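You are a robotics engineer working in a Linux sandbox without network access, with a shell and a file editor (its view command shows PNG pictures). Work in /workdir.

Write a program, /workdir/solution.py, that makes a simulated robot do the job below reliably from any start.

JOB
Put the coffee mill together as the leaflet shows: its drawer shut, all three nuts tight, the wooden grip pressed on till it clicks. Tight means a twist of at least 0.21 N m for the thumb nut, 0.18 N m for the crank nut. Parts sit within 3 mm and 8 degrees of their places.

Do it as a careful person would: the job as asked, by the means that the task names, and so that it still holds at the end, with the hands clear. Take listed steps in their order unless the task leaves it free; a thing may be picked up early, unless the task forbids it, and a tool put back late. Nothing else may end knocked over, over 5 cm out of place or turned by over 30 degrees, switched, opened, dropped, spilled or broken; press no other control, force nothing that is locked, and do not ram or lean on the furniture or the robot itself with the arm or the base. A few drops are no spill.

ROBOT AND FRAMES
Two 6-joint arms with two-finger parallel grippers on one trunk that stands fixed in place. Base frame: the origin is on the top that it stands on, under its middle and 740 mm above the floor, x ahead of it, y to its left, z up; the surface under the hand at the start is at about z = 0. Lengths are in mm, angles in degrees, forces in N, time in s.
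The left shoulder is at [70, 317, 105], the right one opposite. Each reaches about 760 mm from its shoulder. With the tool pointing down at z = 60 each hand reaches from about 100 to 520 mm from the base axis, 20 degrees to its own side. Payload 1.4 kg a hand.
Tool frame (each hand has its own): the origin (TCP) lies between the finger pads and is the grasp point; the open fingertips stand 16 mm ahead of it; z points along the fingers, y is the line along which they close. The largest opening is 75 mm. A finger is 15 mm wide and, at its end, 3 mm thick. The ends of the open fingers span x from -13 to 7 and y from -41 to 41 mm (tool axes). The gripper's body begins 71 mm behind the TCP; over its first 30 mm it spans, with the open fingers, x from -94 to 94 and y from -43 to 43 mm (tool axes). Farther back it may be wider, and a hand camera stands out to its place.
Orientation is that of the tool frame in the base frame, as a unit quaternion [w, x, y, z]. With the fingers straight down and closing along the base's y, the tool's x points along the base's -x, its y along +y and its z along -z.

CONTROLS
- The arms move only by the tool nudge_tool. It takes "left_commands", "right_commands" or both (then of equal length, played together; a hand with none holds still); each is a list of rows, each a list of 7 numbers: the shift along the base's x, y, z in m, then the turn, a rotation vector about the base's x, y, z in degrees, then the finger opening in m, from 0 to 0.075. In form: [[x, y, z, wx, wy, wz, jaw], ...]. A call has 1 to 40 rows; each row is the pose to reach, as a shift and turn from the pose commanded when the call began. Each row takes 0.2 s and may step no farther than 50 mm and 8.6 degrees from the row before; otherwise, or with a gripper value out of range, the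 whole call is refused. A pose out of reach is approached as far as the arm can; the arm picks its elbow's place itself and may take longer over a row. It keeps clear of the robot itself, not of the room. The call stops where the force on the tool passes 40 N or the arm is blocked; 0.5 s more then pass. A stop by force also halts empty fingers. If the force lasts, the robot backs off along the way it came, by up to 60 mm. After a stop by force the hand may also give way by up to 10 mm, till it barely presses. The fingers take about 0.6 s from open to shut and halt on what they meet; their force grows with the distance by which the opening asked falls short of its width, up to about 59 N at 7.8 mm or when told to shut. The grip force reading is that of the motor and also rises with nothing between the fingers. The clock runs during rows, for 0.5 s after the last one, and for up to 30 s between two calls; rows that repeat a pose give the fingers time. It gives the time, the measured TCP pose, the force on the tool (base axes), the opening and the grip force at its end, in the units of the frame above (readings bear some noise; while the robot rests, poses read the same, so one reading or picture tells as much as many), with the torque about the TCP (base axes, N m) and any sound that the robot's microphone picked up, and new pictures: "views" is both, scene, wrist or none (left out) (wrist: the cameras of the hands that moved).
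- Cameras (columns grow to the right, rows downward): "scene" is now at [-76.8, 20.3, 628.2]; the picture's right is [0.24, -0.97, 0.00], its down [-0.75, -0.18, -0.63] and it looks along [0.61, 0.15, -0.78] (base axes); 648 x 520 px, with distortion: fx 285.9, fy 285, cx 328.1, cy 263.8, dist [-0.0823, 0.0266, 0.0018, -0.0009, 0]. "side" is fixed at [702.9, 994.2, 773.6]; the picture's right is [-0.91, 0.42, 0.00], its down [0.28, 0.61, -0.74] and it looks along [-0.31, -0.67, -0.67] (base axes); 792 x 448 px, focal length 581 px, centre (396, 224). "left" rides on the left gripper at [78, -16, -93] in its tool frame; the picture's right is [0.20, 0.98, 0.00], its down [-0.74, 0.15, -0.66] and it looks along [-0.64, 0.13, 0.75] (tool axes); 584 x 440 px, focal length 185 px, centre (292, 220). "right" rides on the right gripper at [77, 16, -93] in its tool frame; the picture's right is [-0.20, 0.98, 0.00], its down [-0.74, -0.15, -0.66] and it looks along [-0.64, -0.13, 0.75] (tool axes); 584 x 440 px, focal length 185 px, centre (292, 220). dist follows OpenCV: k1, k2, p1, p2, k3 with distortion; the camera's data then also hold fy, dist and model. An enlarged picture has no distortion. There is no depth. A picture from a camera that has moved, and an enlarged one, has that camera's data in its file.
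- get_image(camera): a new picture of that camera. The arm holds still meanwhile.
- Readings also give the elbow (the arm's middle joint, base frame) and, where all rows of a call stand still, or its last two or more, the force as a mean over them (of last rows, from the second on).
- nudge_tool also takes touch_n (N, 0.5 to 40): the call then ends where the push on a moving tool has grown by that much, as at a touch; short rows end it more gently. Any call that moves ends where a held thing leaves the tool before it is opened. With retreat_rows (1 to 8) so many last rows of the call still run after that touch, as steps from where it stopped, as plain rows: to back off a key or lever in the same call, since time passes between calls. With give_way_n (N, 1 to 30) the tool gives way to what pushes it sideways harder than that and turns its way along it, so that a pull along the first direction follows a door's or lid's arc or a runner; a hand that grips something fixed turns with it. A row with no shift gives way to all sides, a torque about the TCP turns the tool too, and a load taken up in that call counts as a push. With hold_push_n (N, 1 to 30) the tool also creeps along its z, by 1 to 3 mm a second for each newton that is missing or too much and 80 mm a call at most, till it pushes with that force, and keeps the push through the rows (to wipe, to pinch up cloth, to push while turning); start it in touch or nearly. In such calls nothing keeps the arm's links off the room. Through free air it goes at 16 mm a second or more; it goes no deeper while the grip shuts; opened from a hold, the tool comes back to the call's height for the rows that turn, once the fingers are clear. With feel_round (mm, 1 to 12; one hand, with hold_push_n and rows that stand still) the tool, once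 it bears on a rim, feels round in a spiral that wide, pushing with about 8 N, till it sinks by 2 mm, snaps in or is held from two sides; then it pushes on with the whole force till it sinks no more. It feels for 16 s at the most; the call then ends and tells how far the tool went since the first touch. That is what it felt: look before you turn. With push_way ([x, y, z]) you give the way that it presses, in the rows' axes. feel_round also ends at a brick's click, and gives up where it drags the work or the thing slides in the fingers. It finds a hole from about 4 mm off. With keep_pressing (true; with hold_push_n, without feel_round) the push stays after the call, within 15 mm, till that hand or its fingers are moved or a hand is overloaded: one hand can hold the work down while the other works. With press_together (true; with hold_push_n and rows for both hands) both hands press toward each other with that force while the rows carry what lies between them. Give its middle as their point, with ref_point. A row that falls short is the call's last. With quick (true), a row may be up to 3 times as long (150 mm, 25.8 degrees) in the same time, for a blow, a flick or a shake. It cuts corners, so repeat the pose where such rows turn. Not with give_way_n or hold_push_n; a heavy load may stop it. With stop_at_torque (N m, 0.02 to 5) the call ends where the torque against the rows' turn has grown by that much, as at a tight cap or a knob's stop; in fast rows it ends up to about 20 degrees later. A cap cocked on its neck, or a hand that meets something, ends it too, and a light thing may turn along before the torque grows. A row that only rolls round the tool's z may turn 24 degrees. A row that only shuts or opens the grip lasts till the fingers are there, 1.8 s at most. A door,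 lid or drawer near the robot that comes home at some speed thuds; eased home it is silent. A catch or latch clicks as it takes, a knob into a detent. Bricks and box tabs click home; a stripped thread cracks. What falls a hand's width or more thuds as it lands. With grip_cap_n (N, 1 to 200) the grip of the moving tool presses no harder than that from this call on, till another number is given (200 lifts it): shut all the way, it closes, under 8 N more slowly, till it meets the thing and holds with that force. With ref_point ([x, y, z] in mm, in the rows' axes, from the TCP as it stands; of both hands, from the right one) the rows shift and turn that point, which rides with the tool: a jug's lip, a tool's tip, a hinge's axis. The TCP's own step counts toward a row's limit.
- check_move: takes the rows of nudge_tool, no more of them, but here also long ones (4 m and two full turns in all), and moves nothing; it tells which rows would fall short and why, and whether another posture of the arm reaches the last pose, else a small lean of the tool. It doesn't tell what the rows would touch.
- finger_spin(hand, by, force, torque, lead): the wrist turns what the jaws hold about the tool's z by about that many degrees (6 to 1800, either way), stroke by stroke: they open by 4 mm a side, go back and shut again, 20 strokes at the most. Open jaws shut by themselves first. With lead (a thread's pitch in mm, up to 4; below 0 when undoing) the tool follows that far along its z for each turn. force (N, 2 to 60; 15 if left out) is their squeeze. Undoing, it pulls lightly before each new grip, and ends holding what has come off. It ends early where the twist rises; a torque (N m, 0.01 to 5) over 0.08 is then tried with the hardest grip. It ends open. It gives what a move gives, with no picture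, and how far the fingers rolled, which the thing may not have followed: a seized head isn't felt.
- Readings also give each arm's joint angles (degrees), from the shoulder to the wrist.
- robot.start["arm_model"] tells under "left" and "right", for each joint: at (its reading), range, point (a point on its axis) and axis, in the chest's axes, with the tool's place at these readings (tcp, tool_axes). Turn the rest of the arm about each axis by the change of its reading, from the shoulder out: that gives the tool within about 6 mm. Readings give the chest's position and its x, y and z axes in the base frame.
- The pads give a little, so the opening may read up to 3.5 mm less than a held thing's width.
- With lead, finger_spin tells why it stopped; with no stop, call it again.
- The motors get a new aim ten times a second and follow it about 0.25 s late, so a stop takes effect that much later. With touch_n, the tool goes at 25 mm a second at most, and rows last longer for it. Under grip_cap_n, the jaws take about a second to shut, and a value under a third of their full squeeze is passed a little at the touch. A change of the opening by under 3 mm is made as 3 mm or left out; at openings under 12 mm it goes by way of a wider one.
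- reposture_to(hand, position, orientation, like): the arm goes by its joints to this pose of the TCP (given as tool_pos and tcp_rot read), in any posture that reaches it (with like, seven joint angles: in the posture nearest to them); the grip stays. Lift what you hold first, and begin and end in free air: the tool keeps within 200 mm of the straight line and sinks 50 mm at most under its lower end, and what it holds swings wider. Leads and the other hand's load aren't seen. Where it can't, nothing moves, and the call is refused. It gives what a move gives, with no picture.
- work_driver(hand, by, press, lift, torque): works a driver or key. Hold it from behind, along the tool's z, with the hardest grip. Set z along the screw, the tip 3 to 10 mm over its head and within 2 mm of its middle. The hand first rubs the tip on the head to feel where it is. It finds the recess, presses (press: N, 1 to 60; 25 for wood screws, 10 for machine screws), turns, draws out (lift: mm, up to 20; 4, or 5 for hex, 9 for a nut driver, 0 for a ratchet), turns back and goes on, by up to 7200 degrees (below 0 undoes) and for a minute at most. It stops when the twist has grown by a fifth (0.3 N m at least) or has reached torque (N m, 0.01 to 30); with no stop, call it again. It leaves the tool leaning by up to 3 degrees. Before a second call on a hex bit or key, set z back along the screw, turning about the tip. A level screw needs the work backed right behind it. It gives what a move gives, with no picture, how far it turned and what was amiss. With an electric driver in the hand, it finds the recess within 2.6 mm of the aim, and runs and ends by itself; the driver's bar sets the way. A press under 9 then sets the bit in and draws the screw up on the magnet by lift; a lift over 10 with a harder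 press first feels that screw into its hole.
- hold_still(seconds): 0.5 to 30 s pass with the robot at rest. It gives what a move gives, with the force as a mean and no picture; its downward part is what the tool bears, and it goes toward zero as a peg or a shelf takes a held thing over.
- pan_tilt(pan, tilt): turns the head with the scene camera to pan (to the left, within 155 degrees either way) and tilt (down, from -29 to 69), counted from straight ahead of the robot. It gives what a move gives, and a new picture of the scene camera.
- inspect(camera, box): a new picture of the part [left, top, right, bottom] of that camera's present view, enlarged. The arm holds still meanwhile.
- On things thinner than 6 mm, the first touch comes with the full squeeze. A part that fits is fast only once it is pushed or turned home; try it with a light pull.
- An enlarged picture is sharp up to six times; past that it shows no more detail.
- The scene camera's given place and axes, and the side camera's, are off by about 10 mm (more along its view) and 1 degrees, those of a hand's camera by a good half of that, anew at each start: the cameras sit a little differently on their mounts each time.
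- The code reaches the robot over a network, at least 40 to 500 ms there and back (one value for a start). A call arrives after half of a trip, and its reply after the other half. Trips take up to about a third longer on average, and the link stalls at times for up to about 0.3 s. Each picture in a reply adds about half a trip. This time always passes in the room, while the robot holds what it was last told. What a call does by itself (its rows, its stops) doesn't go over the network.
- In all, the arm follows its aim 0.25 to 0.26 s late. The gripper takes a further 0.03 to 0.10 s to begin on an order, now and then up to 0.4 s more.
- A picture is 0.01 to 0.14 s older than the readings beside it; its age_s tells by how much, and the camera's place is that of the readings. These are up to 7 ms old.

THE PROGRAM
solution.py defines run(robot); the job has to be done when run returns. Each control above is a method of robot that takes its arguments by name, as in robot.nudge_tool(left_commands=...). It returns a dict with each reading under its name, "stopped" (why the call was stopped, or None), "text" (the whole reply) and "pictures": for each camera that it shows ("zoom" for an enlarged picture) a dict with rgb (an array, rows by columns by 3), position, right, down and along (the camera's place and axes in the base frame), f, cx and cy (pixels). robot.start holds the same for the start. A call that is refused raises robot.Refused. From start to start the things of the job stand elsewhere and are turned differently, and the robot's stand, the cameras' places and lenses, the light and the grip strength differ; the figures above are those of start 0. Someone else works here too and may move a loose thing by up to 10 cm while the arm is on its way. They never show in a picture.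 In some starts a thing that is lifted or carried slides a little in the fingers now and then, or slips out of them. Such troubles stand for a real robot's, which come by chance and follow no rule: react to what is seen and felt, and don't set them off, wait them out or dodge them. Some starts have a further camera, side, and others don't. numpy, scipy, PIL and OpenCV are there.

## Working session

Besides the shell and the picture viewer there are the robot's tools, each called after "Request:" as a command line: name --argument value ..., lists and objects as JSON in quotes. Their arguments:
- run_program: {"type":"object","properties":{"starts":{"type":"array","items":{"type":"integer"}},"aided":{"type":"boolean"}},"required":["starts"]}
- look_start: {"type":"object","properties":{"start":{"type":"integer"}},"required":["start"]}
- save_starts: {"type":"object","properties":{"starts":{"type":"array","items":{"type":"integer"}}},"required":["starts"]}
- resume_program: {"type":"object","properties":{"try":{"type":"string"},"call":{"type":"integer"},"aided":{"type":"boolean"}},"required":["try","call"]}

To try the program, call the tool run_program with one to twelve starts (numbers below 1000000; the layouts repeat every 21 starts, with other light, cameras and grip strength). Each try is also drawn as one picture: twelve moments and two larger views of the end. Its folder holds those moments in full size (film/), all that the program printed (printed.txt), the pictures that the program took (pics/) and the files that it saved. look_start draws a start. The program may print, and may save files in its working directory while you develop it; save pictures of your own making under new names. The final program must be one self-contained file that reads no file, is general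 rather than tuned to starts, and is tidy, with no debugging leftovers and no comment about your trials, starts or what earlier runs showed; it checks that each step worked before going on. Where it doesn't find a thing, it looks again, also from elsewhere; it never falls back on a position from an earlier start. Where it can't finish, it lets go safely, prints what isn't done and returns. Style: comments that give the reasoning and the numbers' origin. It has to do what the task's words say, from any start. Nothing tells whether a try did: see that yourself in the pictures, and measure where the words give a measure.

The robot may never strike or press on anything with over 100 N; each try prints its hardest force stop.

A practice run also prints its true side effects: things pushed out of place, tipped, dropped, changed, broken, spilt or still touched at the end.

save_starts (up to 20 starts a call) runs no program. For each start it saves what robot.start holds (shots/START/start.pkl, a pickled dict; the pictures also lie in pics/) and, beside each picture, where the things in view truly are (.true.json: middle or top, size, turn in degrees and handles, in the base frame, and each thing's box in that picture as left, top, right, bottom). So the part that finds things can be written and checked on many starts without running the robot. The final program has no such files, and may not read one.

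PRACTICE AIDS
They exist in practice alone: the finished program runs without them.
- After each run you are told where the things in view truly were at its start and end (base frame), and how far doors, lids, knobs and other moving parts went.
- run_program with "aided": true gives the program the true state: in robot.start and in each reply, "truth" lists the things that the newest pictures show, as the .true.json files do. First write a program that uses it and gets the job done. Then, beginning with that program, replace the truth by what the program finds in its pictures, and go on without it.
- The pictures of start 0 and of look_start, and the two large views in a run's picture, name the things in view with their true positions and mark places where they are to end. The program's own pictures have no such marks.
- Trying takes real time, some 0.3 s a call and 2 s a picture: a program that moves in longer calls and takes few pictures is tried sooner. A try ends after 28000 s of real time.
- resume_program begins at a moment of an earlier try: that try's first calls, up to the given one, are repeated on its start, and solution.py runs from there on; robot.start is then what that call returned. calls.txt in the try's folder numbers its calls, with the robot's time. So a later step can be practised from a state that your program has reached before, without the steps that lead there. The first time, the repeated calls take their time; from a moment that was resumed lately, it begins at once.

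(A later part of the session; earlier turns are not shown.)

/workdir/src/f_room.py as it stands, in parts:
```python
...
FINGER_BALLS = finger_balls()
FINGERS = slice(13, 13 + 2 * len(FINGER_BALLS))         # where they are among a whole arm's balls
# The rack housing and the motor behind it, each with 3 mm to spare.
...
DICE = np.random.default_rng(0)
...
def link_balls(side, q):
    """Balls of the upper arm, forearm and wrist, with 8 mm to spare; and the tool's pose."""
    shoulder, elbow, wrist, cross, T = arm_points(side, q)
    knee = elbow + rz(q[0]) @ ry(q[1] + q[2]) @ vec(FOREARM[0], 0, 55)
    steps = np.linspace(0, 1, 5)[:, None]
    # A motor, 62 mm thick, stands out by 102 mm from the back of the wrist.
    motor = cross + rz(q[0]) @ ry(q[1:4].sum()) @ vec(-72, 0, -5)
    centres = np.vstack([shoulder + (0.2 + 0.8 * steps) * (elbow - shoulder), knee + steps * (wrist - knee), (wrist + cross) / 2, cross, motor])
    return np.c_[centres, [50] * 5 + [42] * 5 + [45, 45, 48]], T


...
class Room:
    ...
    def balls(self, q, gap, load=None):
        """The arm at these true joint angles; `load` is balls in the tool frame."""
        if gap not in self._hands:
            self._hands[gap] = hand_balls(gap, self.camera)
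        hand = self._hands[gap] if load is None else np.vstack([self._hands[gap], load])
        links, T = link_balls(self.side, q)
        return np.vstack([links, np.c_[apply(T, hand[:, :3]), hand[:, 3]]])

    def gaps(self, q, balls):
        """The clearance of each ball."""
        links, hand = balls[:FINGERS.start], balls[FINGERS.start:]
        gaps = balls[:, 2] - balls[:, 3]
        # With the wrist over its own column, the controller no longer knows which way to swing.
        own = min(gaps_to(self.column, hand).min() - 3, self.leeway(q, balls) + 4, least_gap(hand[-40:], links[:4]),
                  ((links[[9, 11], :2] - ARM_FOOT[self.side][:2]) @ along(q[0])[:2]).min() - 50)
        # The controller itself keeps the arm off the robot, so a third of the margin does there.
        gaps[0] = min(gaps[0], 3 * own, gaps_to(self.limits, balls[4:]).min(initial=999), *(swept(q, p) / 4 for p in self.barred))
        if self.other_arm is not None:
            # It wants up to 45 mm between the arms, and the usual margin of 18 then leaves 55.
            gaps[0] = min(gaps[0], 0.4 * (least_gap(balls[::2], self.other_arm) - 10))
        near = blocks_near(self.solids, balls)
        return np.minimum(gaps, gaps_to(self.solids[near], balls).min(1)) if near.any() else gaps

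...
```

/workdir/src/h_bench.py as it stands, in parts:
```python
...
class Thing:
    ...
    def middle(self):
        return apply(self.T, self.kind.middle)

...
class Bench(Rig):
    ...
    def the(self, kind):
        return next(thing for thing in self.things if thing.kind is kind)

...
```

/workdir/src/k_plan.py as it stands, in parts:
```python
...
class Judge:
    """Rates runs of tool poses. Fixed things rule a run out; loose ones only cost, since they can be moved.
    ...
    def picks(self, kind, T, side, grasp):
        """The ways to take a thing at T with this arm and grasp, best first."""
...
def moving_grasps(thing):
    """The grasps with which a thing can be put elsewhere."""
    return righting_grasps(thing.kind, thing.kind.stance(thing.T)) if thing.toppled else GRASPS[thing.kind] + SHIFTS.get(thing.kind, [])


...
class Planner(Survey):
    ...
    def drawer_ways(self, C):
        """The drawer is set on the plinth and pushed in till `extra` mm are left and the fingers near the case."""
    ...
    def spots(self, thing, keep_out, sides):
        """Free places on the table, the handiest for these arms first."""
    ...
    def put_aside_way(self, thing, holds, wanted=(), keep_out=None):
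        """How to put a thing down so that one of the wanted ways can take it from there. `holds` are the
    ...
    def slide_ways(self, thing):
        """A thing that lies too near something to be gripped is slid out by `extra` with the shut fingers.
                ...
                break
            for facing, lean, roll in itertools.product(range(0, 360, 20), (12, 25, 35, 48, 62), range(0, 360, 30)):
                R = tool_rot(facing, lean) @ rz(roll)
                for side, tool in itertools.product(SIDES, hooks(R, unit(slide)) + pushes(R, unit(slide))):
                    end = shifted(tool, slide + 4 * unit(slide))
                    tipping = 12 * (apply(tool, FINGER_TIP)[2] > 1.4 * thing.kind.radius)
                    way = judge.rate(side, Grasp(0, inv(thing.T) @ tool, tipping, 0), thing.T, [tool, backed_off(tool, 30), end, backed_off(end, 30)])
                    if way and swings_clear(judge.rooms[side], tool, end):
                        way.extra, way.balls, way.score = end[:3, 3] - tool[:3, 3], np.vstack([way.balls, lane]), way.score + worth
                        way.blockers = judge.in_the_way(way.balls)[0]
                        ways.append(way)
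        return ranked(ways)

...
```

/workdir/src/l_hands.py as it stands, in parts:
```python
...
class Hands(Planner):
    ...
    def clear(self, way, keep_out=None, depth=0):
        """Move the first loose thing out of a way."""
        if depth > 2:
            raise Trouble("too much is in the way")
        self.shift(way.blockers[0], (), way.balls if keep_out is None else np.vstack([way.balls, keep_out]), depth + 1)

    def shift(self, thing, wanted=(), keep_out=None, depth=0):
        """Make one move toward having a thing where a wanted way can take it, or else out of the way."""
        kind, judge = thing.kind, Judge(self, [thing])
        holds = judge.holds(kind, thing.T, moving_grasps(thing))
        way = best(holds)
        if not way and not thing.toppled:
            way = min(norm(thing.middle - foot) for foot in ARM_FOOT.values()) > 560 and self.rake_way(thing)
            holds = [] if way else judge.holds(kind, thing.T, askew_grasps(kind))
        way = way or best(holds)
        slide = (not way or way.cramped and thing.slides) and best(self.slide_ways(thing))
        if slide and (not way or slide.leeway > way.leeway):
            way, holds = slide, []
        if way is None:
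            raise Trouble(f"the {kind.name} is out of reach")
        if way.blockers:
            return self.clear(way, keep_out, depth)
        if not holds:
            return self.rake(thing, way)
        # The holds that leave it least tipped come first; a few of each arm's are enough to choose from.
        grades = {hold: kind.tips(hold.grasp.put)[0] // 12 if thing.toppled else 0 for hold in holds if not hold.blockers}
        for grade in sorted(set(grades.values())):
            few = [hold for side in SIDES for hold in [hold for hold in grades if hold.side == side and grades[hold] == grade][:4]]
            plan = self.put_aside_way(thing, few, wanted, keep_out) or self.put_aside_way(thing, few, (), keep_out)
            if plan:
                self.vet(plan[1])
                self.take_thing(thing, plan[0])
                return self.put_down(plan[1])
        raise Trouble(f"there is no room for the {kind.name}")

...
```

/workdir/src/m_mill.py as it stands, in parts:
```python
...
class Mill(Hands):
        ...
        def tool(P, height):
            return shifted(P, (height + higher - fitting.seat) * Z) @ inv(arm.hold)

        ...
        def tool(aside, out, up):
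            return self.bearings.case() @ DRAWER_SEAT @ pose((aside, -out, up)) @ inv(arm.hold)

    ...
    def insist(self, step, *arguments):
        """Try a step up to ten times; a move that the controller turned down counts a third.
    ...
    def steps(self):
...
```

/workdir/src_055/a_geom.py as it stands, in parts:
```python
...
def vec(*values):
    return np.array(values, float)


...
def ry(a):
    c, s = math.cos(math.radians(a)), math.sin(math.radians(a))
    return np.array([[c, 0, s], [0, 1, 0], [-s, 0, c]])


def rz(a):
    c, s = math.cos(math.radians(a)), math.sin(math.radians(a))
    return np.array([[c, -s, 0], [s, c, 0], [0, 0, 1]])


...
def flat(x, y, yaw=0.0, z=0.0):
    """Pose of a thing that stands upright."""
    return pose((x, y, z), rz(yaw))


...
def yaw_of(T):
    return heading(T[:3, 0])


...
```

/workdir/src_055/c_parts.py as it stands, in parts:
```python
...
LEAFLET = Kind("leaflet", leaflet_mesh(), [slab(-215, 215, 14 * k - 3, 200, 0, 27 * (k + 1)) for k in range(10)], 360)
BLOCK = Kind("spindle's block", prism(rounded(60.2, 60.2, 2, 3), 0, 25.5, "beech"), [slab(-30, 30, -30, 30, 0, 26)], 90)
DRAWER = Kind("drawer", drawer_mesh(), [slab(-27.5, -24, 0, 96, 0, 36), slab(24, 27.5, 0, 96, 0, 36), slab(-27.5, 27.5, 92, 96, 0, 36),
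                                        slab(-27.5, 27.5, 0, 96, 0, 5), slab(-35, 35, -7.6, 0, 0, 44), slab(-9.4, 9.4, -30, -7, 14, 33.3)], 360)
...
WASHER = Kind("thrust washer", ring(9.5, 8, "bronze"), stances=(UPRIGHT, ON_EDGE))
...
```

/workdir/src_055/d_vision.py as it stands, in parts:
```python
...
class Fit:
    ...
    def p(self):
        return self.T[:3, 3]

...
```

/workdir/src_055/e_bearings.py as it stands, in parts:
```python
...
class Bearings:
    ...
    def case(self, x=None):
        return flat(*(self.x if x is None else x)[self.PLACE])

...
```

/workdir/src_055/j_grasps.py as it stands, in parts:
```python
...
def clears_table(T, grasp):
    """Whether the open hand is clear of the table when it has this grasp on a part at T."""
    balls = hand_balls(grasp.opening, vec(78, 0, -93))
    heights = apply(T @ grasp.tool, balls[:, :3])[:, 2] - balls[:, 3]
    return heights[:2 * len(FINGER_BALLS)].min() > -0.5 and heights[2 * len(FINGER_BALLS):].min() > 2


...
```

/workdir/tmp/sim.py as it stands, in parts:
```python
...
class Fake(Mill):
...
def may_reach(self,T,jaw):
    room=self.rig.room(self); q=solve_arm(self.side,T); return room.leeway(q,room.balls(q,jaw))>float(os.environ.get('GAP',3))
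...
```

```bash
cd /workdir; (timeout 130 ./py -u tmp/sim.py 12 14 16 18 "" > tmp/o1.txt 2>/dev/null &); head -40 tmp/sim9.txt | cut -c1-170; grep -n TROUBLE tmp/sim9.txt | cut -c1-150; cat > tmp/q.py <<'E'
import sys; sys.argv=['x']
from tmp.sim import *
import time
b=Fake(10,0)
for step in b.steps()[:7]: b.insist(*step[1:])
w=b.the(WASHER); print(b.bearings.case()[:2,3],[(t.kind.name,t.middle.round(0)) for t in b.things if t.kind in(BLOCK,LEAFLET)])
t0=time.time(); ways=b.slide_ways(w); print(len(ways),time.time()-t0)
for x in ways[:5]+[x for x in ways if x.leeway>3][:5]: print(x.side,round(x.score,1),round(x.leeway,1),x.extra.round(0),len(x.tight),[bool(b.arms[x.side].may_reach(T,0)) for T in x.tight],x.tool[:3,2].round(2))
E
timeout 100 ./py tmp/q.py
```

```text
   find the parts 0s cpu 0
   make way for the drawer 12s cpu 0
   put the drawer in 14s cpu 0
      take cone burr (left lean 15 sc 17 ) [180. 214.]
      PUT DOWN cone burr [ 165. -100.]
      take drawer (left lean 35 sc 18 ) [435.44 556.24]
      PUT DOWN drawer [306.5  703.58]
      take drawer (left lean 35 sc 19 ) [290. 675.]
      PUT DOWN drawer [306.5  703.58]
      take drawer (left lean 35 sc 19 ) [290. 675.]
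      PUT DOWN drawer [306.5  703.58]
      take drawer (left lean 35 sc 19 ) [290. 675.]
      PUT DOWN drawer [306.5  703.58]
      take drawer (left lean 35 sc 19 ) [290. 675.]
      PUT DOWN drawer [306.5  703.58]
      take drawer (left lean 35 sc 19 ) [290. 675.]
      PUT DOWN drawer [306.5  703.58]
      take drawer (left lean 35 sc 19 ) [290. 675.]
      PUT DOWN drawer [306.5  703.58]
      take drawer (left lean 35 sc 19 ) [290. 675.]
      PUT DOWN drawer [306.5  703.58]
      take drawer (left lean 35 sc 19 ) [290. 675.]
      PUT DOWN drawer [306.5  703.58]
      take drawer (left lean 35 sc 19 ) [290. 675.]
      PUT DOWN drawer [306.5  703.58]
      take drawer (left lean 35 sc 19 ) [290. 675.]
      PUT DOWN drawer [306.5  703.58]
      take drawer (left lean 35 sc 19 ) [290. 675.]
      PUT DOWN drawer [306.5  703.58]
      take drawer (left lean 35 sc 19 ) [290. 675.]
      PUT DOWN drawer [306.5  703.58]
   TROUBLE the drawer couldn't be brought to hand ['insert_drawer', 'fetch']
      take drawer (left lean 45 sc 19 ) [290. 675.]
      PUT DOWN drawer [306.5  703.58]
      take drawer (left lean 45 sc 19 ) [290. 675.]
      PUT DOWN drawer [306.5  703.58]
      take drawer (left lean 45 sc 19 ) [290. 675.]
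      PUT DOWN drawer [306.5  703.58]
      take drawer (left lean 45 sc 19 ) [290. 675.]
      PUT DOWN drawer [306.5  703.58]
32:   TROUBLE the drawer couldn't be brought to hand ['insert_drawer', 'fetch']
61:   TROUBLE the drawer couldn't be brought to hand ['insert_drawer', 'fetch']
90:   TROUBLE the drawer couldn't be brought to hand ['insert_drawer', 'fetch']
119:   TROUBLE the drawer couldn't be brought to hand ['insert_drawer', 'fetch']
148:   TROUBLE the drawer couldn't be brought to hand ['insert_drawer', 'fetch']
[334.88 231.  ] [("spindle's block", array([327.,  37.,  13.])), ('leaflet', array([627., 154., 129.]))]
133 13.88572072982788
right 5.4 -0.4 [ -8. -43.   0.] 4 [False, True, True, True] [-0.29  0.5  -0.82]
left 4.0 0.2 [ 22. -38.   0.] 4 [False, False, True, True] [-0.54  0.2  -0.82]
left 3.2 0.2 [ 37. -64.   0.] 4 [False, False, True, True] [-0.54  0.2  -0.82]
left 2.0 -0.4 [-57. -48.   0.] 4 [False, False, True, True] [ 0.42  0.   -0.91]
left 2.0 -0.4 [-34. -28.   0.] 4 [False, False, True, True] [ 0.42  0.   -0.91]
left -7.4 3.5 [ 70. -25.   0.] 4 [True, True, True, True] [ 0.44  0.37 -0.82]
left -9.5 3.2 [ 70. -25.   0.] 4 [True, True, True, True] [ 0.32  0.27 -0.91]
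```

```bash
cd /workdir; cat > tmp/e1.py <<'E'
from tmp.ed import *
sub('f_room','FINGERS = slice(13, 13 + 2 * len(FINGER_BALLS))','FINGERS = slice(14, 14 + 2 * len(FINGER_BALLS))')
sub('f_room','''    motor = cross + rz(q[0]) @ ry(q[1:4].sum()) @ vec(-72, 0, -5)
''','''    motor = cross + np.array([(-52, 0, -5), (-80, 0, -5)]) @ (rz(q[0]) @ ry(q[1:4].sum())).T
''')
sub('f_room','[45, 45, 48]]','[45, 45, 38, 41]]')
sub('k_plan','np.vstack([way.balls, lane]), way.score + worth\n','np.vstack([way.balls, lane]), way.score + worth - 15 * way.cramped\n')
E
PYTHONPATH=. python3 tmp/e1.py; (timeout 100 ./py -u tmp/sim.py 10 "" > tmp/o2.txt 2>/dev/null &); sed -n '/def put_aside_way/,/def case_move/p' src/k_plan.py | head -60; cat > tmp/q.py <<'E'
import sys; sys.argv=['x']
from tmp.sim import *
b=Fake(9,0)
for step in b.steps()[:2]: b.insist(*step[1:])
C=b.bearings.case(); print(C[:2,3],yaw_of(C))
ways=b.drawer_ways(C)
for x in ways[:10]: print(x.side,round(x.score,1),x.grasp.tool[:3,2].round(2),x.grasp.width,[t.kind.name for t in x.blockers],clears_table(DRAWER.stances[0],x.grasp))
E
timeout 100 ./py tmp/q.py; cat tmp/o1.txt
```

```text
    def put_aside_way(self, thing, holds, wanted=(), keep_out=None):
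        """How to put a thing down so that one of the wanted ways can take it from there. `holds` are the
        ways in which it can be picked up now. Gives the hold and the put, or None."""
        kind, judge, found = thing.kind, Judge(self, [thing]), []
        puts = {hold: set_down(kind, hold.grasp) for hold in holds}

        def worth(T, sides):
            """Of the best way to go on from where it comes to rest; if that is on its side, it has to be righted next."""
            number = kind.stance(T)
            takes = [(way.side, way.grasp, way.score) for way in wanted] if number == 0 else [
                (side, grasp, 0) for side in sides for grasp in righting_grasps(kind, number) if kind.tips(grasp.put)[0] < kind.tips(T)[0] - 20]
            return max((pick.score + score for side, grasp, score in takes for pick in judge.picks(kind, T, side, grasp)[:1]
                        if not pick.blockers), default=None)

        for sides in dict.fromkeys(frozenset([hold.side] + [way.side for way in wanted[:1]]) for hold in holds):
            feasible = 0
            for spot in itertools.islice(self.spots(thing, keep_out, sides), 40):
                onward, count = {}, len(found)
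                for hold, yaw in itertools.product([hold for hold in holds if hold.side in sides], ROUND):
                    T = flat(*spot, yaw) @ puts[hold]
                    put = judge.rate(hold.side, hold.grasp, T, [T @ hold.grasp.tool, backed_off(T @ hold.grasp.tool, 40)])
                    if put and not put.blockers:
                        T = landing(kind, T)
                        key = kind.stance(T), round(heading(T[:3, 2])) if on_its_side(T) else round(yaw_of(T)) % (kind.period or 1)
                        if key not in onward:
                            onward[key] = worth(T, sides) if wanted else 0
                        if onward[key] is not None:
                            found.append((hold.score + put.score + onward[key] - feasible, hold, put))
                feasible += len(found) > count
                if feasible == 4:
                    break
        return max(found, key=lambda option: option[0])[1:] if found else None

    def rake_way(self, thing):
        """With the hand rolled over, the camera no longer limits the lean and the arm reaches some 40 mm
        farther. A corner of the shut fingers then drops into a hole and draws the thing in by `extra`."""
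        judge, ways = Judge(self, [thing]), []
        for side, (hole, radius), roll, lean, short in itertools.product(SIDES, HOOKS.get(thing.kind, ()), (-55, 55, -65, 65, -80, 80), range(40, 73), (0, 1.5, 3)):
            hole = apply(thing.T, hole)
            if norm(hole - ARM_FOOT[side]) < 600:
                continue
            outward = unit((hole - ARM_FOOT[side]) * (1, 1, 0))
            R = tool_rot(heading(outward), lean) @ rz(roll)
            corner = min(TIP_CORNERS @ R.T, key=lambda point: point[2])
            tool = pose(hole + (max(9 - radius, -radius / 3) - short) * outward - 0.4 * radius * Z - corner, R)
            lane = np.array([(*(thing.middle - share * outward)[:2], 10, thing.kind.radius) for share in (15, 30)])
            way = judge.rate(side, Grasp(0, inv(thing.T) @ tool, lean / 2 + 4 * short + 3 * (abs(roll) < 60), 0), thing.T, [tool, backed_off(tool, 30), shifted(tool, -35 * outward)], margin=0)
            if way:
                way.extra, way.balls = -35 * outward, np.vstack([way.balls, lane])
                way.blockers = judge.in_the_way(way.balls)[0]
                ways.append(way)
        return best(ways)

    def lanes(self, thing, judge):
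        """The straight slides that get a thing away from the robot, the leaflet or the case, best first.
        Each is given with its worth, which is mostly how well the thing can be picked up at its end."""
        fixed, lanes = np.vstack([judge.rooms["left"].solids, judge.rooms["left"].column]), []
        for direction, length in itertools.product(map(along, range(0, 360, 20)), (40, 70)):
            lane = np.array([(*(thing.middle + share * direction)[:2], 14, thing.kind.radius) for share in np.linspace(0, length, 8)])
            rooms = gaps_to(fixed, lane).min(1)
[352.   210.72] -92.0
left -17.1 [ 0.    0.34 -0.94] 55 ['cone burr'] True
left -18.4 [ 0.    0.57 -0.82] 55 ['cone burr'] True
left -18.5 [ 0.    0.34 -0.94] 55 ['cone burr'] True
right -18.5 [-0.71  0.   -0.71] 9.5 ['cone burr'] True
right -18.7 [-0.84  0.   -0.54] 9.5 ['cone burr'] True
left -19.1 [ 0.    0.57 -0.82] 55 ['cone burr'] True
left -20.1 [ 0.    0.57 -0.82] 55 ['cone burr'] True
left -21.2 [ 0.26  0.   -0.97] 9.5 ['cone burr'] True
left -21.3 [ 0.  0. -1.] 9.5 ['cone burr'] True
right -22.5 [-0.5   0.   -0.87] 9.5 ['cone burr'] True
12 OK sim 1159 cpu 22 {'PUT DOWN': 1, 'SLIDE': 1}
```

```bash
cd /workdir; cat > tmp/q.py <<'E'
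import sys; sys.argv=['x']
from tmp.sim import *
b=Fake(9,0)
for step in b.steps()[:2]: b.insist(*step[1:])
C=b.bearings.case()
b.clear(b.drawer_ways(C)[0])
ways=b.drawer_ways(C); d=b.the(DRAWER)
for x in ways[:10]: print(x.side,round(x.score,1),x.grasp.tool[:3,2].round(2),x.grasp.width,[t.kind.name for t in x.blockers],[(round(p.score),[t.kind.name for t in p.blockers]) for p in Judge(b,[d]).picks(DRAWER,d.T,x.side,x.grasp)])
print([(t.kind.name,t.middle[:2].round(0).tolist()) for t in b.things])
for s in ({'left'},{'left','right'}): print(s,np.round(list(itertools.islice(b.spots(d,None,frozenset(s)),40))).tolist())
E
timeout 100 ./py tmp/q.py; cat tmp/o1.txt tmp/o2.txt; sed -n '/def spots/,/def put_aside_way/p' src/k_plan.py
```

```text
left 2.9 [ 0.    0.34 -0.94] 55 [] []
left 1.6 [ 0.    0.57 -0.82] 55 [] []
left 1.5 [ 0.    0.34 -0.94] 55 [] []
right 1.5 [-0.71  0.   -0.71] 9.5 [] []
right 1.3 [-0.84  0.   -0.54] 9.5 [] []
left 0.9 [ 0.    0.57 -0.82] 55 [] []
left -0.1 [ 0.    0.57 -0.82] 55 [] []
left -1.2 [ 0.26  0.   -0.97] 9.5 [] []
left -1.3 [ 0.  0. -1.] 9.5 [] []
right -2.5 [-0.5   0.   -0.87] 9.5 [] []
[('mill case', [344.0, 211.0]), ('drawer', [435.0, 556.0]), ('outer burr', [286.0, 517.0]), ('spindle', [323.0, 60.0]), ("spindle's block", [323.0, 60.0]), ('thrust washer', [384.0, -198.0]), ('cone burr', [165.0, -100.0]), ('sleeve', [521.0, -182.0]), ('hopper', [374.0, 386.0]), ('hopper cover', [477.0, 213.0]), ('grind ring', [247.0, -57.0]), ('lock ring', [149.0, -15.0]), ('crank arm', [199.0, 408.0]), ('thumb nut', [406.0, -118.0]), ('thumb nut', [209.0, 37.0]), ('crank nut', [184.0, 114.0]), ('wooden grip', [492.0, 83.0]), ('leaflet', [615.0, 435.0])]
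{'left'} [[290.0, 675.0], [415.0, 575.0], [240.0, 675.0], [390.0, 625.0], [190.0, 650.0], [340.0, 650.0], [190.0, 700.0], [140.0, 600.0], [140.0, 650.0], [140.0, 700.0], [90.0, 600.0], [90.0, 650.0], [90.0, 700.0], [40.0, 600.0], [240.0, 725.0], [40.0, 650.0], [40.0, 700.0], [115.0, 750.0], [165.0, 750.0], [65.0, 750.0], [340.0, 700.0], [290.0, 725.0], [390.0, 675.0], [190.0, 600.0], [240.0, 625.0], [90.0, 550.0], [140.0, 550.0], [215.0, 775.0], [40.0, 550.0], [440.0, 625.0], [265.0, 775.0], [340.0, 750.0], [390.0, 725.0], [440.0, 675.0], [440.0, 725.0], [390.0, 775.0], [440.0, 775.0], [90.0, 500.0], [40.0, 500.0], [490.0, 775.0]]
{'left', 'right'} [[465.0, -25.0], [265.0, -175.0], [515.0, -50.0], [240.0, -225.0], [265.0, -275.0], [565.0, -50.0], [190.0, -200.0], [315.0, -300.0], [265.0, -325.0], [565.0, 0.0], [615.0, 0.0], [215.0, -275.0], [615.0, -50.0], [615.0, 50.0], [215.0, -325.0]]
12 OK sim 1159 cpu 22 {'PUT DOWN': 1, 'SLIDE': 1}
    def spots(self, thing, keep_out, sides):
        """Free places on the table, the handiest for these arms first."""
        radius = max(thing.kind.radius, thing.kind.height / 2 + 4)
        cells = np.array([(x, y, 10, radius) for x in range(-60, 700, 25) for y in range(-800, 801, 25)], float)
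        cells = cells[self.on_table(cells) > radius + 35]
        blocks = [other.blocks() for other in self.things if other is not thing and not other.holder]
        blocks += [placed_blocks(POLE, np.eye(4)), *self.surroundings()] + [placed_blocks(FOOT, flat(*foot[:2])) for foot in ARM_FOOT.values()]
        free = gaps_to(np.vstack(blocks), cells).min(1)
        if keep_out is not None:
            low = keep_out[keep_out[:, 2] - keep_out[:, 3] < thing.kind.height + 15]
            gaps = np.linalg.norm(cells[:, None, :2] - low[:, :2], axis=2) - low[:, 3]
            free = np.minimum(free, gaps.min(1, initial=999) - radius + 8)
        reaches = np.array([np.linalg.norm(cells[:, :2] - ARM_FOOT[side][:2], axis=1) for side in sides])
        cost = (np.maximum(np.abs(reaches - 370) - 70, 0).sum(0) + 0.15 * np.linalg.norm(cells[:, :2] - thing.middle[:2], axis=1) - 2 * np.minimum(free, 60)
                + 2 * np.maximum(170 - np.linalg.norm(cells[:, :2] - self.the(CASE).middle[:2], axis=1), 0))
        taken = []
        for k in np.argsort(cost):
            if free[k] > 20 and reaches.max(0)[k] < 660 and all(norm(cells[k, :2] - before) > 45 for before in taken):
                taken.append(cells[k, :2])
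                yield cells[k, :2]

    def put_aside_way(self, thing, holds, wanted=(), keep_out=None):
```

```bash
cd /workdir; cat > tmp/q.py <<'E'
import sys; sys.argv=['x']
from tmp.sim import *
b=Fake(9,0)
for step in b.steps()[:2]: b.insist(*step[1:])
C=b.bearings.case()
b.clear(b.drawer_ways(C)[0])
ways=b.drawer_ways(C); d=b.the(DRAWER); J=Judge(b,[d])
print([(x.side,round(x.score),x.grasp.tool[:3,2].round(2).tolist(),x.grasp.tool[:3,0].round(1).tolist()) for x in ways])
holds=J.holds(DRAWER,d.T,moving_grasps(d)); print([(x.side,round(x.score),x.grasp.tool[:3,2].round(2).tolist(),x.grasp.tool[:3,0].round(1).tolist()) for x in holds])
print('wanted',b.put_aside_way(d,[h for h in holds if not h.blockers][:4],ways[:6]))
for spot in ((290,675),(415,575),(140,600)):
  for x in ways[:3]+holds[:1]:
    print(spot,[yaw for yaw in range(0,360,20) if J.picks(DRAWER,flat(*spot,yaw),x.side,x.grasp)])
E
timeout 100 ./py tmp/q.py; cat tmp/o1.txt tmp/o2.txt; sed -n '/def drawer_ways/,/def shutting_ways/p' src/k_plan.py; grep -n "DRAWER" src/j_grasps.py | head
```

```text
[('left', 3, [0.0, 0.34, -0.94], [-0.0, -0.9, -0.3]), ('left', 2, [0.0, 0.57, -0.82], [-0.0, -0.8, -0.6]), ('left', 2, [0.0, 0.34, -0.94], [-0.0, -0.9, -0.3]), ('right', 1, [-0.71, 0.0, -0.71], [0.7, -0.0, -0.7]), ('right', 1, [-0.84, 0.0, -0.54], [0.5, -0.0, -0.8]), ('left', 1, [0.0, 0.57, -0.82], [-0.0, -0.8, -0.6]), ('left', 0, [0.0, 0.57, -0.82], [-0.0, -0.8, -0.6]), ('left', -1, [0.26, 0.0, -0.97], [-1.0, 0.0, -0.3]), ('left', -1, [0.0, 0.0, -1.0], [-1.0, 0.0, -0.0]), ('right', -2, [-0.5, 0.0, -0.87], [0.9, -0.0, -0.5]), ('left', -4, [0.5, 0.0, -0.87], [-0.9, 0.0, -0.5]), ('left', -5, [-0.26, 0.0, -0.97], [-1.0, 0.0, 0.3]), ('left', -8, [-0.0, 0.0, -1.0], [1.0, -0.0, -0.0]), ('left', -9, [0.26, -0.0, -0.97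], [1.0, -0.0, 0.3]), ('left', -10, [0.71, 0.0, -0.71], [-0.7, 0.0, -0.7]), ('left', -26, [0.0, 0.71, -0.71], [-0.0, -0.7, -0.7])]
[('left', 18, [-0.0, -0.57, -0.82], [0.0, 0.8, -0.6]), ('left', 18, [-0.0, -0.71, -0.71], [0.0, 0.7, -0.7]), ('left', 17, [-0.0, -0.34, -0.94], [0.0, 0.9, -0.3]), ('left', 17, [-0.0, -0.57, -0.82], [0.0, 0.8, -0.6]), ('left', 17, [-0.0, -0.71, -0.71], [0.0, 0.7, -0.7]), ('left', 16, [-0.0, -0.34, -0.94], [0.0, 0.9, -0.3]), ('left', 16, [-0.0, -0.57, -0.82], [0.0, 0.8, -0.6]), ('left', 16, [-0.0, -0.71, -0.71], [0.0, 0.7, -0.7]), ('left', 15, [-0.0, -0.34, -0.94], [0.0, 0.9, -0.3]), ('left', 15, [-0.0, -0.57, -0.82], [0.0, 0.8, -0.6]), ('left', 15, [-0.0, -0.71, -0.71], [0.0, 0.7, -0.7]), ('left', 15, [-0.0, -0.79, -0.62], [0.0, 0.6, -0.8]), ('left', 14, [-0.0, -0.79, -0.62], [0.0, 0.6, -0.8]), ('left', 13, [-0.0, -0.79, -0.62], [0.0, 0.6, -0.8]), ('left', 13, [-0.0, -0.71, -0.71], [0.0, 0.7, -0.7]), ('left', 13, [-0.0, -0.71, -0.71], [0.0, 0.7, -0.7]), ('left', 12, [-0.0, -0.79, -0.62], [0.0, 0.6, -0.8]), ('left', 8, [-0.0, -0.82, -0.57], [0.0, 0.6, -0.8]), ('left', 8, [-0.0, -0.82, -0.57], [0.0, 0.6, -0.8]), ('left', -2, [0.71, 0.0, -0.71], [-0.7, 0.0, -0.7])]
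wanted (<Way object at 0x7f2818179b50>, <Way object at 0x7f28180c04d0>)
(290, 675) [0, 20, 40, 60, 240, 260, 280, 300, 320, 340]
(290, 675) [0, 20, 40, 60, 240, 260, 280, 300, 320, 340]
(290, 675) [0, 20, 40, 60, 240, 260, 280, 300, 320, 340]
(290, 675) [80, 100, 120, 140, 160, 180, 200, 220]
(415, 575) [0, 20, 40, 220, 240, 260, 280, 300, 320, 340]
(415, 575) [0, 20, 220, 240, 260, 280, 300, 320, 340]
(415, 575) [0, 20, 40, 220, 240, 260, 280, 300, 320, 340]
(415, 575) [60, 80, 100, 120, 140, 160, 180, 200]
(140, 600) [0, 20, 40, 60, 80, 240, 260, 280, 300, 320, 340]
(140, 600) [0, 20, 40, 60, 80, 260, 280, 300, 320, 340]
(140, 600) [0, 20, 40, 60, 80, 240, 260, 280, 300, 320, 340]
(140, 600) [80, 100, 120, 140, 160, 180, 200, 220, 240]
12 OK sim 1159 cpu 22 {'PUT DOWN': 1, 'SLIDE': 1}
14 OK sim 1221 cpu 28 {'PUT DOWN': 4, 'RAKE': 3, 'SLIDE': 1}
    def drawer_ways(self, C):
        """The drawer is set on the plinth and pushed in till `extra` mm are left and the fingers near the case."""
        judge, ways = Judge(self, [self.the(DRAWER)], mill_blocks(C, DRAWER)), []
        for side, grasp in itertools.product(SIDES, GRASPS[DRAWER]):
            load = balls_of(DRAWER)
            load[:, :3] = apply(inv(grasp.tool), load[:, :3])
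            for left in (34, 48, 60, 72):
                start, end = (C @ DRAWER_SEAT @ pose((0, -out, 0)) @ grasp.tool for out in (104, left))
                way = judge.rate(side, grasp, DRAWER_SEAT, [shifted(start, 4 * Z), shifted(start, 30 * Z), end, backed_off(end, 35)], grasp.width + 10, load)
                if way:
                    way.extra, way.score = left, way.score - left / 12
                    ways.append(way)
                    break
        return ranked(ways)

    def shutting_ways(self, C, left):
76:GRASPS[DRAWER] = clear_of(DRAWER, [pinch(55, 18, 15, lean, facing, (0, y), y / 10) for lean in (-20, 0, 20, 35, 45, 52)
80:SHIFTS = {DRAWER: clear_of(DRAWER, [pinch(55, 24, 10, lean, facing, (0, y), 7) for lean in (45, 55) for facing in (90, 270) for y in (60, 82)]
93:DRAWER_SHUTS = (clear_of(DRAWER, [pinch(18.5, 19, 8, lean, facing, (0, -24)) for lean in (-25, -12, 0, 15, 40, 52) for facing in (90, 270)])
104:              DRAWER: [((0, y, 35.4), 20) for y in (24, 48, 72)]})
189:DRAWER_SEAT = pose((0, -54.9, 14))
208:    if kind is DRAWER:
209:        return DRAWER_SEAT
216:    kinds = itertools.takewhile(lambda kind: kind is not before, [DRAWER, *FITTINGS])
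```

```bash
cd /workdir; pkill -f tmp/sim.py; cat > tmp/e1.py <<'E'
from tmp.ed import *
sub('k_plan','''    def put_aside_way(self, thing, holds, wanted=(), keep_out=None):
        """How to put a thing down so that one of the wanted ways can take it from there. `holds` are the
        ways in which it can be picked up now. Gives the hold and the put, or None."""
''','''    def put_aside_way(self, thing, holds, wanted=(), keep_out=None, chance=0):
        """How to put a thing down so that one of the wanted ways can take it from there. `holds` are the ways
        in which it can be picked up now; `chance` is the points left to the dice. Gives the hold and the put, or None."""
''')
sub('k_plan','hold.score + put.score + onward[key] - feasible, hold, put','hold.score + put.score + onward[key] - feasible + DICE.uniform(0, chance), hold, put')
sub('l_hands','''            plan = self.put_aside_way(thing, few, wanted, keep_out) or self.put_aside_way(thing, few, (), keep_out)
''','''            # Where one move can't do it, any other place and turn gives the next move a new chance.
            plan = self.put_aside_way(thing, few, wanted, keep_out) or self.put_aside_way(thing, few, (), keep_out, 20 * bool(wanted))
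''')
E
PYTHONPATH=. python3 tmp/e1.py; (timeout 120 ./py -u tmp/sim.py 10 "" > tmp/o2.txt 2>/dev/null &); timeout 120 ./py -u tmp/sim.py 9 16 18 2>&1 | cut -c1-200; cat tmp/o2.txt; head -12 tmp/sim9.txt
```

```text
9 OK sim 1122 cpu 26 {'PUT DOWN': 4, 'TOUCH': 26}
16 OK sim 1125 cpu 27 {'PUT DOWN': 2, 'SLIDE': 1}
18 OK sim 1127 cpu 28 {'PUT DOWN': 2, 'SLIDE': 1}
10 OK sim 1181 cpu 44 {'PUT DOWN': 3, 'RAKE': 1}
   find the parts 0s cpu 0
   make way for the drawer 12s cpu 0
   put the drawer in 14s cpu 0
      take cone burr (left lean 15 sc 17 ) [180. 214.]
      PUT DOWN cone burr [ 165. -100.]
      take drawer (left lean 35 sc 18 ) [435.44 556.24]
      PUT DOWN drawer [161.42 666.5 ]
      take drawer (left lean 20 sc 9 ) [190. 650.]
   shut the drawer 104s cpu 6
   bring the case within reach 125s cpu 6
   put the outer burr on 127s cpu 7
      take outer burr (left lean 15 sc 20 ) [286. 517.]
```

```bash
cd /workdir; grep -n -B3 -A2 TOUCH tmp/sim9.txt | cut -c1-200 | head -30; grep -n "TOUCH" -B12 tmp/sim.py | cut -c1-240 | head -50
```

```text
40-      take crank nut (left lean 35 sc 18 ) [184. 114.]
41-      crank hold (right lean 90 sc 20 ) crank -0 
42-      screw (left lean 35 sc 45 110)
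43:   ARMS TOUCH -4 ['fasten_crank_nut', 'fasten', 'screw', 'screw']
44:   ARMS TOUCH -4 ['fasten_crank_nut', 'fasten', 'screw', 'screw']
45:   ARMS TOUCH -4 ['fasten_crank_nut', 'fasten', 'screw', 'screw']
46:   ARMS TOUCH -4 ['fasten_crank_nut', 'fasten', 'screw', 'screw']
47:   ARMS TOUCH -4 ['fasten_crank_nut', 'fasten', 'screw', 'screw']
48:   ARMS TOUCH -4 ['fasten_crank_nut', 'fasten', 'screw', 'screw']
49:   ARMS TOUCH -4 ['fasten_crank_nut', 'fasten', 'screw', 'screw']
50:   ARMS TOUCH -4 ['fasten_crank_nut', 'fasten', 'screw', 'screw']
51:   ARMS TOUCH -4 ['fasten_crank_nut', 'fasten', 'screw', 'screw']
52:   ARMS TOUCH -3 ['fasten_crank_nut', 'fasten', 'screw', 'screw']
53:   ARMS TOUCH -3 ['fasten_crank_nut', 'fasten', 'screw', 'screw']
54:   ARMS TOUCH -3 ['fasten_crank_nut', 'fasten', 'screw', 'screw']
55:   ARMS TOUCH -3 ['fasten_crank_nut', 'fasten', 'screw', 'screw']
56:   ARMS TOUCH -3 ['fasten_crank_nut', 'fasten', 'screw', 'screw']
57:   ARMS TOUCH -3 ['fasten_crank_nut', 'fasten', 'screw', 'screw']
58:   ARMS TOUCH -3 ['fasten_crank_nut', 'fasten', 'screw', 'screw']
59:   ARMS TOUCH -3 ['fasten_crank_nut', 'fasten', 'screw', 'screw']
60:   ARMS TOUCH -3 ['fasten_crank_nut', 'fasten', 'screw', 'screw']
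61:   ARMS TOUCH -3 ['fasten_crank_nut', 'fasten', 'screw', 'screw']
62:   ARMS TOUCH -3 ['fasten_crank_nut', 'fasten', 'screw', 'screw']
63:   ARMS TOUCH -2 ['fasten_crank_nut', 'fasten', 'screw', 'screw']
64:   ARMS TOUCH -2 ['fasten_crank_nut', 'fasten', 'screw', 'screw']
65:   ARMS TOUCH -2 ['fasten_crank_nut', 'fasten', 'screw', 'screw']
66:   ARMS TOUCH -2 ['fasten_crank_nut', 'fasten', 'screw', 'screw']
67:   ARMS TOUCH -2 ['fasten_crank_nut', 'fasten', 'screw', 'screw']
68:   ARMS TOUCH -2 ['fasten_crank_nut', 'fasten', 'screw', 'screw']
69-   press the wooden grip on 1035s cpu 23
43-def play(self,aims,jaws=None,pressing=False,**o):
44-    b=self.rig; jaws=np.broadcast_to(self.jaw if jaws is None else jaws,len(aims)); b.clock+=0.2*len(aims)+0.8; prev=self.aim; f=3 if o.get('quick') else 1
45-    who=[x.name for x in traceback.extract_stack()][-5:-1]
46-    for A in aims:
47-        d,a=apart(prev,A); prev=A
48-        if d>50*f or a>8.6*f: say('   STEP TOO LONG',round(d),round(a,1),who)
49-        if slack(self.side,A)<-4 : say('   REACH',round(slack(self.side,A)),who); break
50-    self.aim=self.read=aims[-1]; self.q=solve_arm(self.side,self.aim); self.jaw=float(jaws[-1])
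51-    if self.jaw>self.gap or self.jaw>b.width.get(self.side,0): self.gap=self.jaw
52-    else: self.gap=max(b.width.get(self.side,0)-1,0)
53-    self.buckled=False
54-    other=self.other; g=least_gap(b.arm_balls(self.side,self.true_q,self.gap),b.arm_balls(other.side,other.true_q,other.gap))
55:    if g<0: say('   ARMS TOUCH',round(g),who)
--
59-    room=self.rig.room(self); q=solve_arm(self.side,T); return room.leeway(q,room.balls(q,jaw))>float(os.environ.get('GAP',3))
60-Arm.may_reach=may_reach
61-g['print']=lambda *a:None
62-def go(k,jig=0):
63-    OUT.clear(); b=Fake(k,jig); t0=time.process_time(); ok=True
64-    for step in b.steps():
65-        say('  ',step[0],'%.0fs cpu %.0f'%(b.clock,time.process_time()-t0))
66-        try: b.insist(*step[1:])
67-        except Trouble as e: say('FAILED',step[0],e); ok=False; break
68-        except Exception: say('CRASH',traceback.format_exc()); ok=False; break
69-    if ok: b.stand_clear()
70-    txt='\n'.join(OUT); open(f'/workdir/tmp/sim{k}.txt','w').write(txt+'\n')
71:    print(k,'OK' if ok else OUT[-1][-600:],'sim %.0f cpu %.0f'%(b.clock,time.process_time()-t0),{w:txt.count(w) for w in ('PUT DOWN','RAKE','SLIDE','SWING','CRANKED','would meet','TROUBLE','TOO LONG','REACH','TOUCH') if w in txt},flush=T
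```

```bash
cd /workdir; sed -n '/def crank_grasp_ways/,/def grip_ways/p' src/k_plan.py; sed -n 1,39p src/f_room.py; grep -n "def least_gap" -A4 src/f_room.py
```

```text
    def crank_grasp_ways(self, C, crank, grasps, before):
        """Ways to come at the crank's pin or grip along the fingers."""
        judge, P = Judge(self, mill=mill_blocks(C, before, crank)), C @ seat_of(CRANK, crank)
        return ranked(judge.rate(side, grasp, P, [P @ grasp.tool, P @ grasp.tool @ pose((0, 0, -40))], max(grasp.opening, 34))
                      for side in SIDES for grasp in grasps)

    def crank_nut_ways(self, C, crank):
        """The spindle would turn along, so the other hand has to hold the crank's pin: that is each way's `helper`."""
        judge, helpers, ways = Judge(self, mill=mill_blocks(C, CRANK_NUT, crank)), self.crank_grasp_ways(C, crank, PIN_GRASPS, CRANK_NUT), []
        for side, grasp in itertools.product(SIDES, GRASPS[CRANK_NUT][4:]):
            around = self.facings(CRANK_NUT, C, side, grasp, judge)
            arcs = [(longest_arc([way if way and least_gap(way.balls[::3], helper.balls[::2]) > 22 else None for way in around]), helper)
                    for helper in helpers if helper.side != side and any(around)]
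            for arc, helper in sorted(arcs, key=lambda pair: -3 * len(pair[0]) - pair[1].score)[:2]:
                way = self.stroke_way(CRANK_NUT, C, judge, arc)
                if way:
                    way.helper, way.score = helper, way.score + helper.score / 2
                    ways.append(way)
        return ranked(ways)

    def grip_ways(self, C, crank):


# --------------------------------------------------------------------------------------
# Keeping clear. The arm is a heap of balls (x, y, z, radius); everything else is blocks.
# --------------------------------------------------------------------------------------

def finger_balls():
    balls = []
    for z in (13.9, 10, 5, 0, -6, -13, -21, -30, -40, -50):
        front, back, thick = (np.interp(z, FINGER[:, 0], FINGER[:, k]) for k in (2, 3, 5))
        radius = thick / 2
        count = int((front - back) / max(5, 1.5 * radius)) + 1
        balls += [(x, radius, z, radius) for x in np.linspace(back + 0.7 * radius, front - 0.7 * radius, count)]
    return np.array(balls + [(x, 16, -60, 12) for x in np.linspace(-84, -4, 6)])


FINGER_BALLS = finger_balls()
FINGERS = slice(14, 14 + 2 * len(FINGER_BALLS))         # where they are among a whole arm's balls
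# The rack housing and the motor behind it, each with 3 mm to spare.
BODY_BALLS = np.array([(x, y, -74, 15) for x in np.linspace(-79, -9, 5) for y in np.linspace(-34, 34, 5)]
                      + [(-44, 0, z, 34) for z in (-100, -125, -150)] + [(-76, 0, -105, 20)])
# What is always there: the head's pole, and the arms' columns and foot plates.
POLE = [post(45, 0, 70), post(28, 70, 700)]
FOOT = [post(52, 0, 150), slab(-39, 39, -102, 102, 0, 11)]
# The controller keeps the hand 18.5 mm from these; they are fitted to its answers, within some 4 mm.
GUARDED_POLE, GUARDED_FOOT, GUARDED_SHOULDER = [post(39, 0, 40)], [post(48, 0, 116), slab(-21, 21, -96, 96, 0, 43)], [post(46, 0, 195)]
FIXTURES = [lathe([(52, 0), (52, 20), (28, 70)], "black", False, 12), lathe([(26, z) for z in range(0, 560, 60)], "black", False, 12).at(pose(R=ry(-16)))] + [
    mesh.at(flat(*ARM_FOOT[side][:2])) for side in SIDES
    for mesh in (cuboid(-37, 37, -101, 101, 0, 8, "black"), lathe([(42, 0), (56, 80), (56, 150)], "black", False, 12))]
DICE = np.random.default_rng(0)
SPHERE = np.array([unit(v) for v in itertools.product((-1, 0, 1), repeat=3) if any(v)])


def hand_balls(gap, camera):
    one = FINGER_BALLS + (0, gap / 2, 0, 0)
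    stalk = [(*(vec(-16, 0, -110) * (1 - share) + camera * share), 8) for share in np.linspace(0.1, 0.85, 7)]
    return np.vstack([one, one * (1, -1, 1, 1), BODY_BALLS, stalk, [(*(camera + (5, 0, -6)), 19)]])


73:def least_gap(balls, others):
74-    return float((cdist(balls[:, :3], others[:, :3]) - balls[:, 3:] - others[:, 3]).min())
75-
76-
77-def balls_of(kind):
```

```bash
cd /workdir; cat > tmp/e1.py <<'E'
from tmp.ed import *
sub('f_room','''def least_gap(balls, others):
''','''def thinned(balls):
    """All the big balls and every third small one, for speed."""
    return balls[(balls[:, 3] > 17) | (np.arange(len(balls)) % 3 == 0)]


def least_gap(balls, others):
''')
sub('f_room','least_gap(balls[::2], self.other_arm)','least_gap(thinned(balls), self.other_arm)')
sub('k_plan','least_gap(way.balls[::3], helper.balls[::2])','least_gap(thinned(way.balls), thinned(helper.balls))')
E
PYTHONPATH=. python3 tmp/e1.py; grep -n "::[23]\]" src/*.py | cut -c1-170; timeout 450 ./simall 0 1 2 3 4 5 6 7 8 9 10 11 12 13 14 15 16 17 18 19 || cat tmp/o1.txt tmp/o2.txt; grep -h "crank hold" -A1 tmp/sim?.txt tmp/sim1?.txt | grep screw | tr -s ' ' | tr '\n' ';'
```

```text
src/f_room.py:140:        if gaps_to(self.guarded, hand[::3]).min() > 60:
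src/f_room.py:148:        return max(55 - gaps_to(self.robot, balls[5::2]).min(), 0)
src/k_plan.py:126:            way.balls = np.vstack([way.balls] + [each.balls for each in arc[::2]])
0 OK sim 1139 cpu 23 {'PUT DOWN': 1, 'SLIDE': 1}
1 OK sim 1209 cpu 46 {'PUT DOWN': 2, 'RAKE': 1, 'SLIDE': 2}
2 OK sim 1216 cpu 32 {'PUT DOWN': 3, 'RAKE': 4, 'SLIDE': 1}
3 OK sim 1112 cpu 30 {'PUT DOWN': 4}
4 OK sim 1118 cpu 26 {'PUT DOWN': 1, 'RAKE': 2, 'SLIDE': 1}
5 OK sim 1160 cpu 29 {'PUT DOWN': 4, 'SLIDE': 1, 'would meet': 1, 'TROUBLE': 1}
6 OK sim 1187 cpu 29 {'PUT DOWN': 3, 'RAKE': 2, 'SLIDE': 1}
7 OK sim 1174 cpu 28 {'PUT DOWN': 3, 'SLIDE': 1}
8 OK sim 1129 cpu 31 {'PUT DOWN': 2, 'SLIDE': 1}
9 OK sim 1124 cpu 31 {'PUT DOWN': 4}
10 OK sim 1179 cpu 46 {'PUT DOWN': 3, 'RAKE': 1}
11 OK sim 1127 cpu 23 {'PUT DOWN': 1, 'SLIDE': 1}
12 OK sim 1151 cpu 24 {'PUT DOWN': 1, 'SLIDE': 1}
13 OK sim 1114 cpu 26 {'PUT DOWN': 2, 'would meet': 1, 'TROUBLE': 1}
14 OK sim 1224 cpu 32 {'PUT DOWN': 4, 'RAKE': 3, 'SLIDE': 1}
15 OK sim 1194 cpu 43 {'PUT DOWN': 3, 'RAKE': 2, 'SLIDE': 1}
16 OK sim 1114 cpu 25 {'PUT DOWN': 2, 'SLIDE': 1}
17 OK sim 1103 cpu 24 {'PUT DOWN': 1}
18 OK sim 1133 cpu 29 {'PUT DOWN': 2, 'SLIDE': 1}
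19 OK sim 1204 cpu 30 {'PUT DOWN': 3, 'RAKE': 2, 'SLIDE': 1}
 screw (left lean 35 sc 43 100); screw (left lean 41 sc 44 100); screw (left lean 41 sc 46 120); screw (left lean 35 sc 44 110); screw (right lean 41 sc 45 110); screw (right lean 41 sc 46 120); screw (right lean 41 sc 45 110); screw (left lean 35 sc 44 110); screw (right lean 41 sc 42 100); screw (left lean 35 sc 44 110); screw (left lean 35 sc 40 80); screw (left lean 41 sc 44 100); screw (left lean 41 sc 45 110); screw (left lean 35 sc 40 80); screw (left lean 41 sc 45 110); screw (right lean 41 sc 44 100); screw (left lean 41 sc 45 110); screw (left lean 41 sc 44 100); screw (right lean 41 sc 45 110); screw (right lean 41 sc 45 110);
```

```bash
cd /workdir; ./mk; python3 -c "import ast;ast.parse(open('solution.py').read())"; rm -rf src_056; cp -r src src_056; df -h /workdir | tail -1
```

```text
/dev/vda        252G   16G   66G  20% /
```

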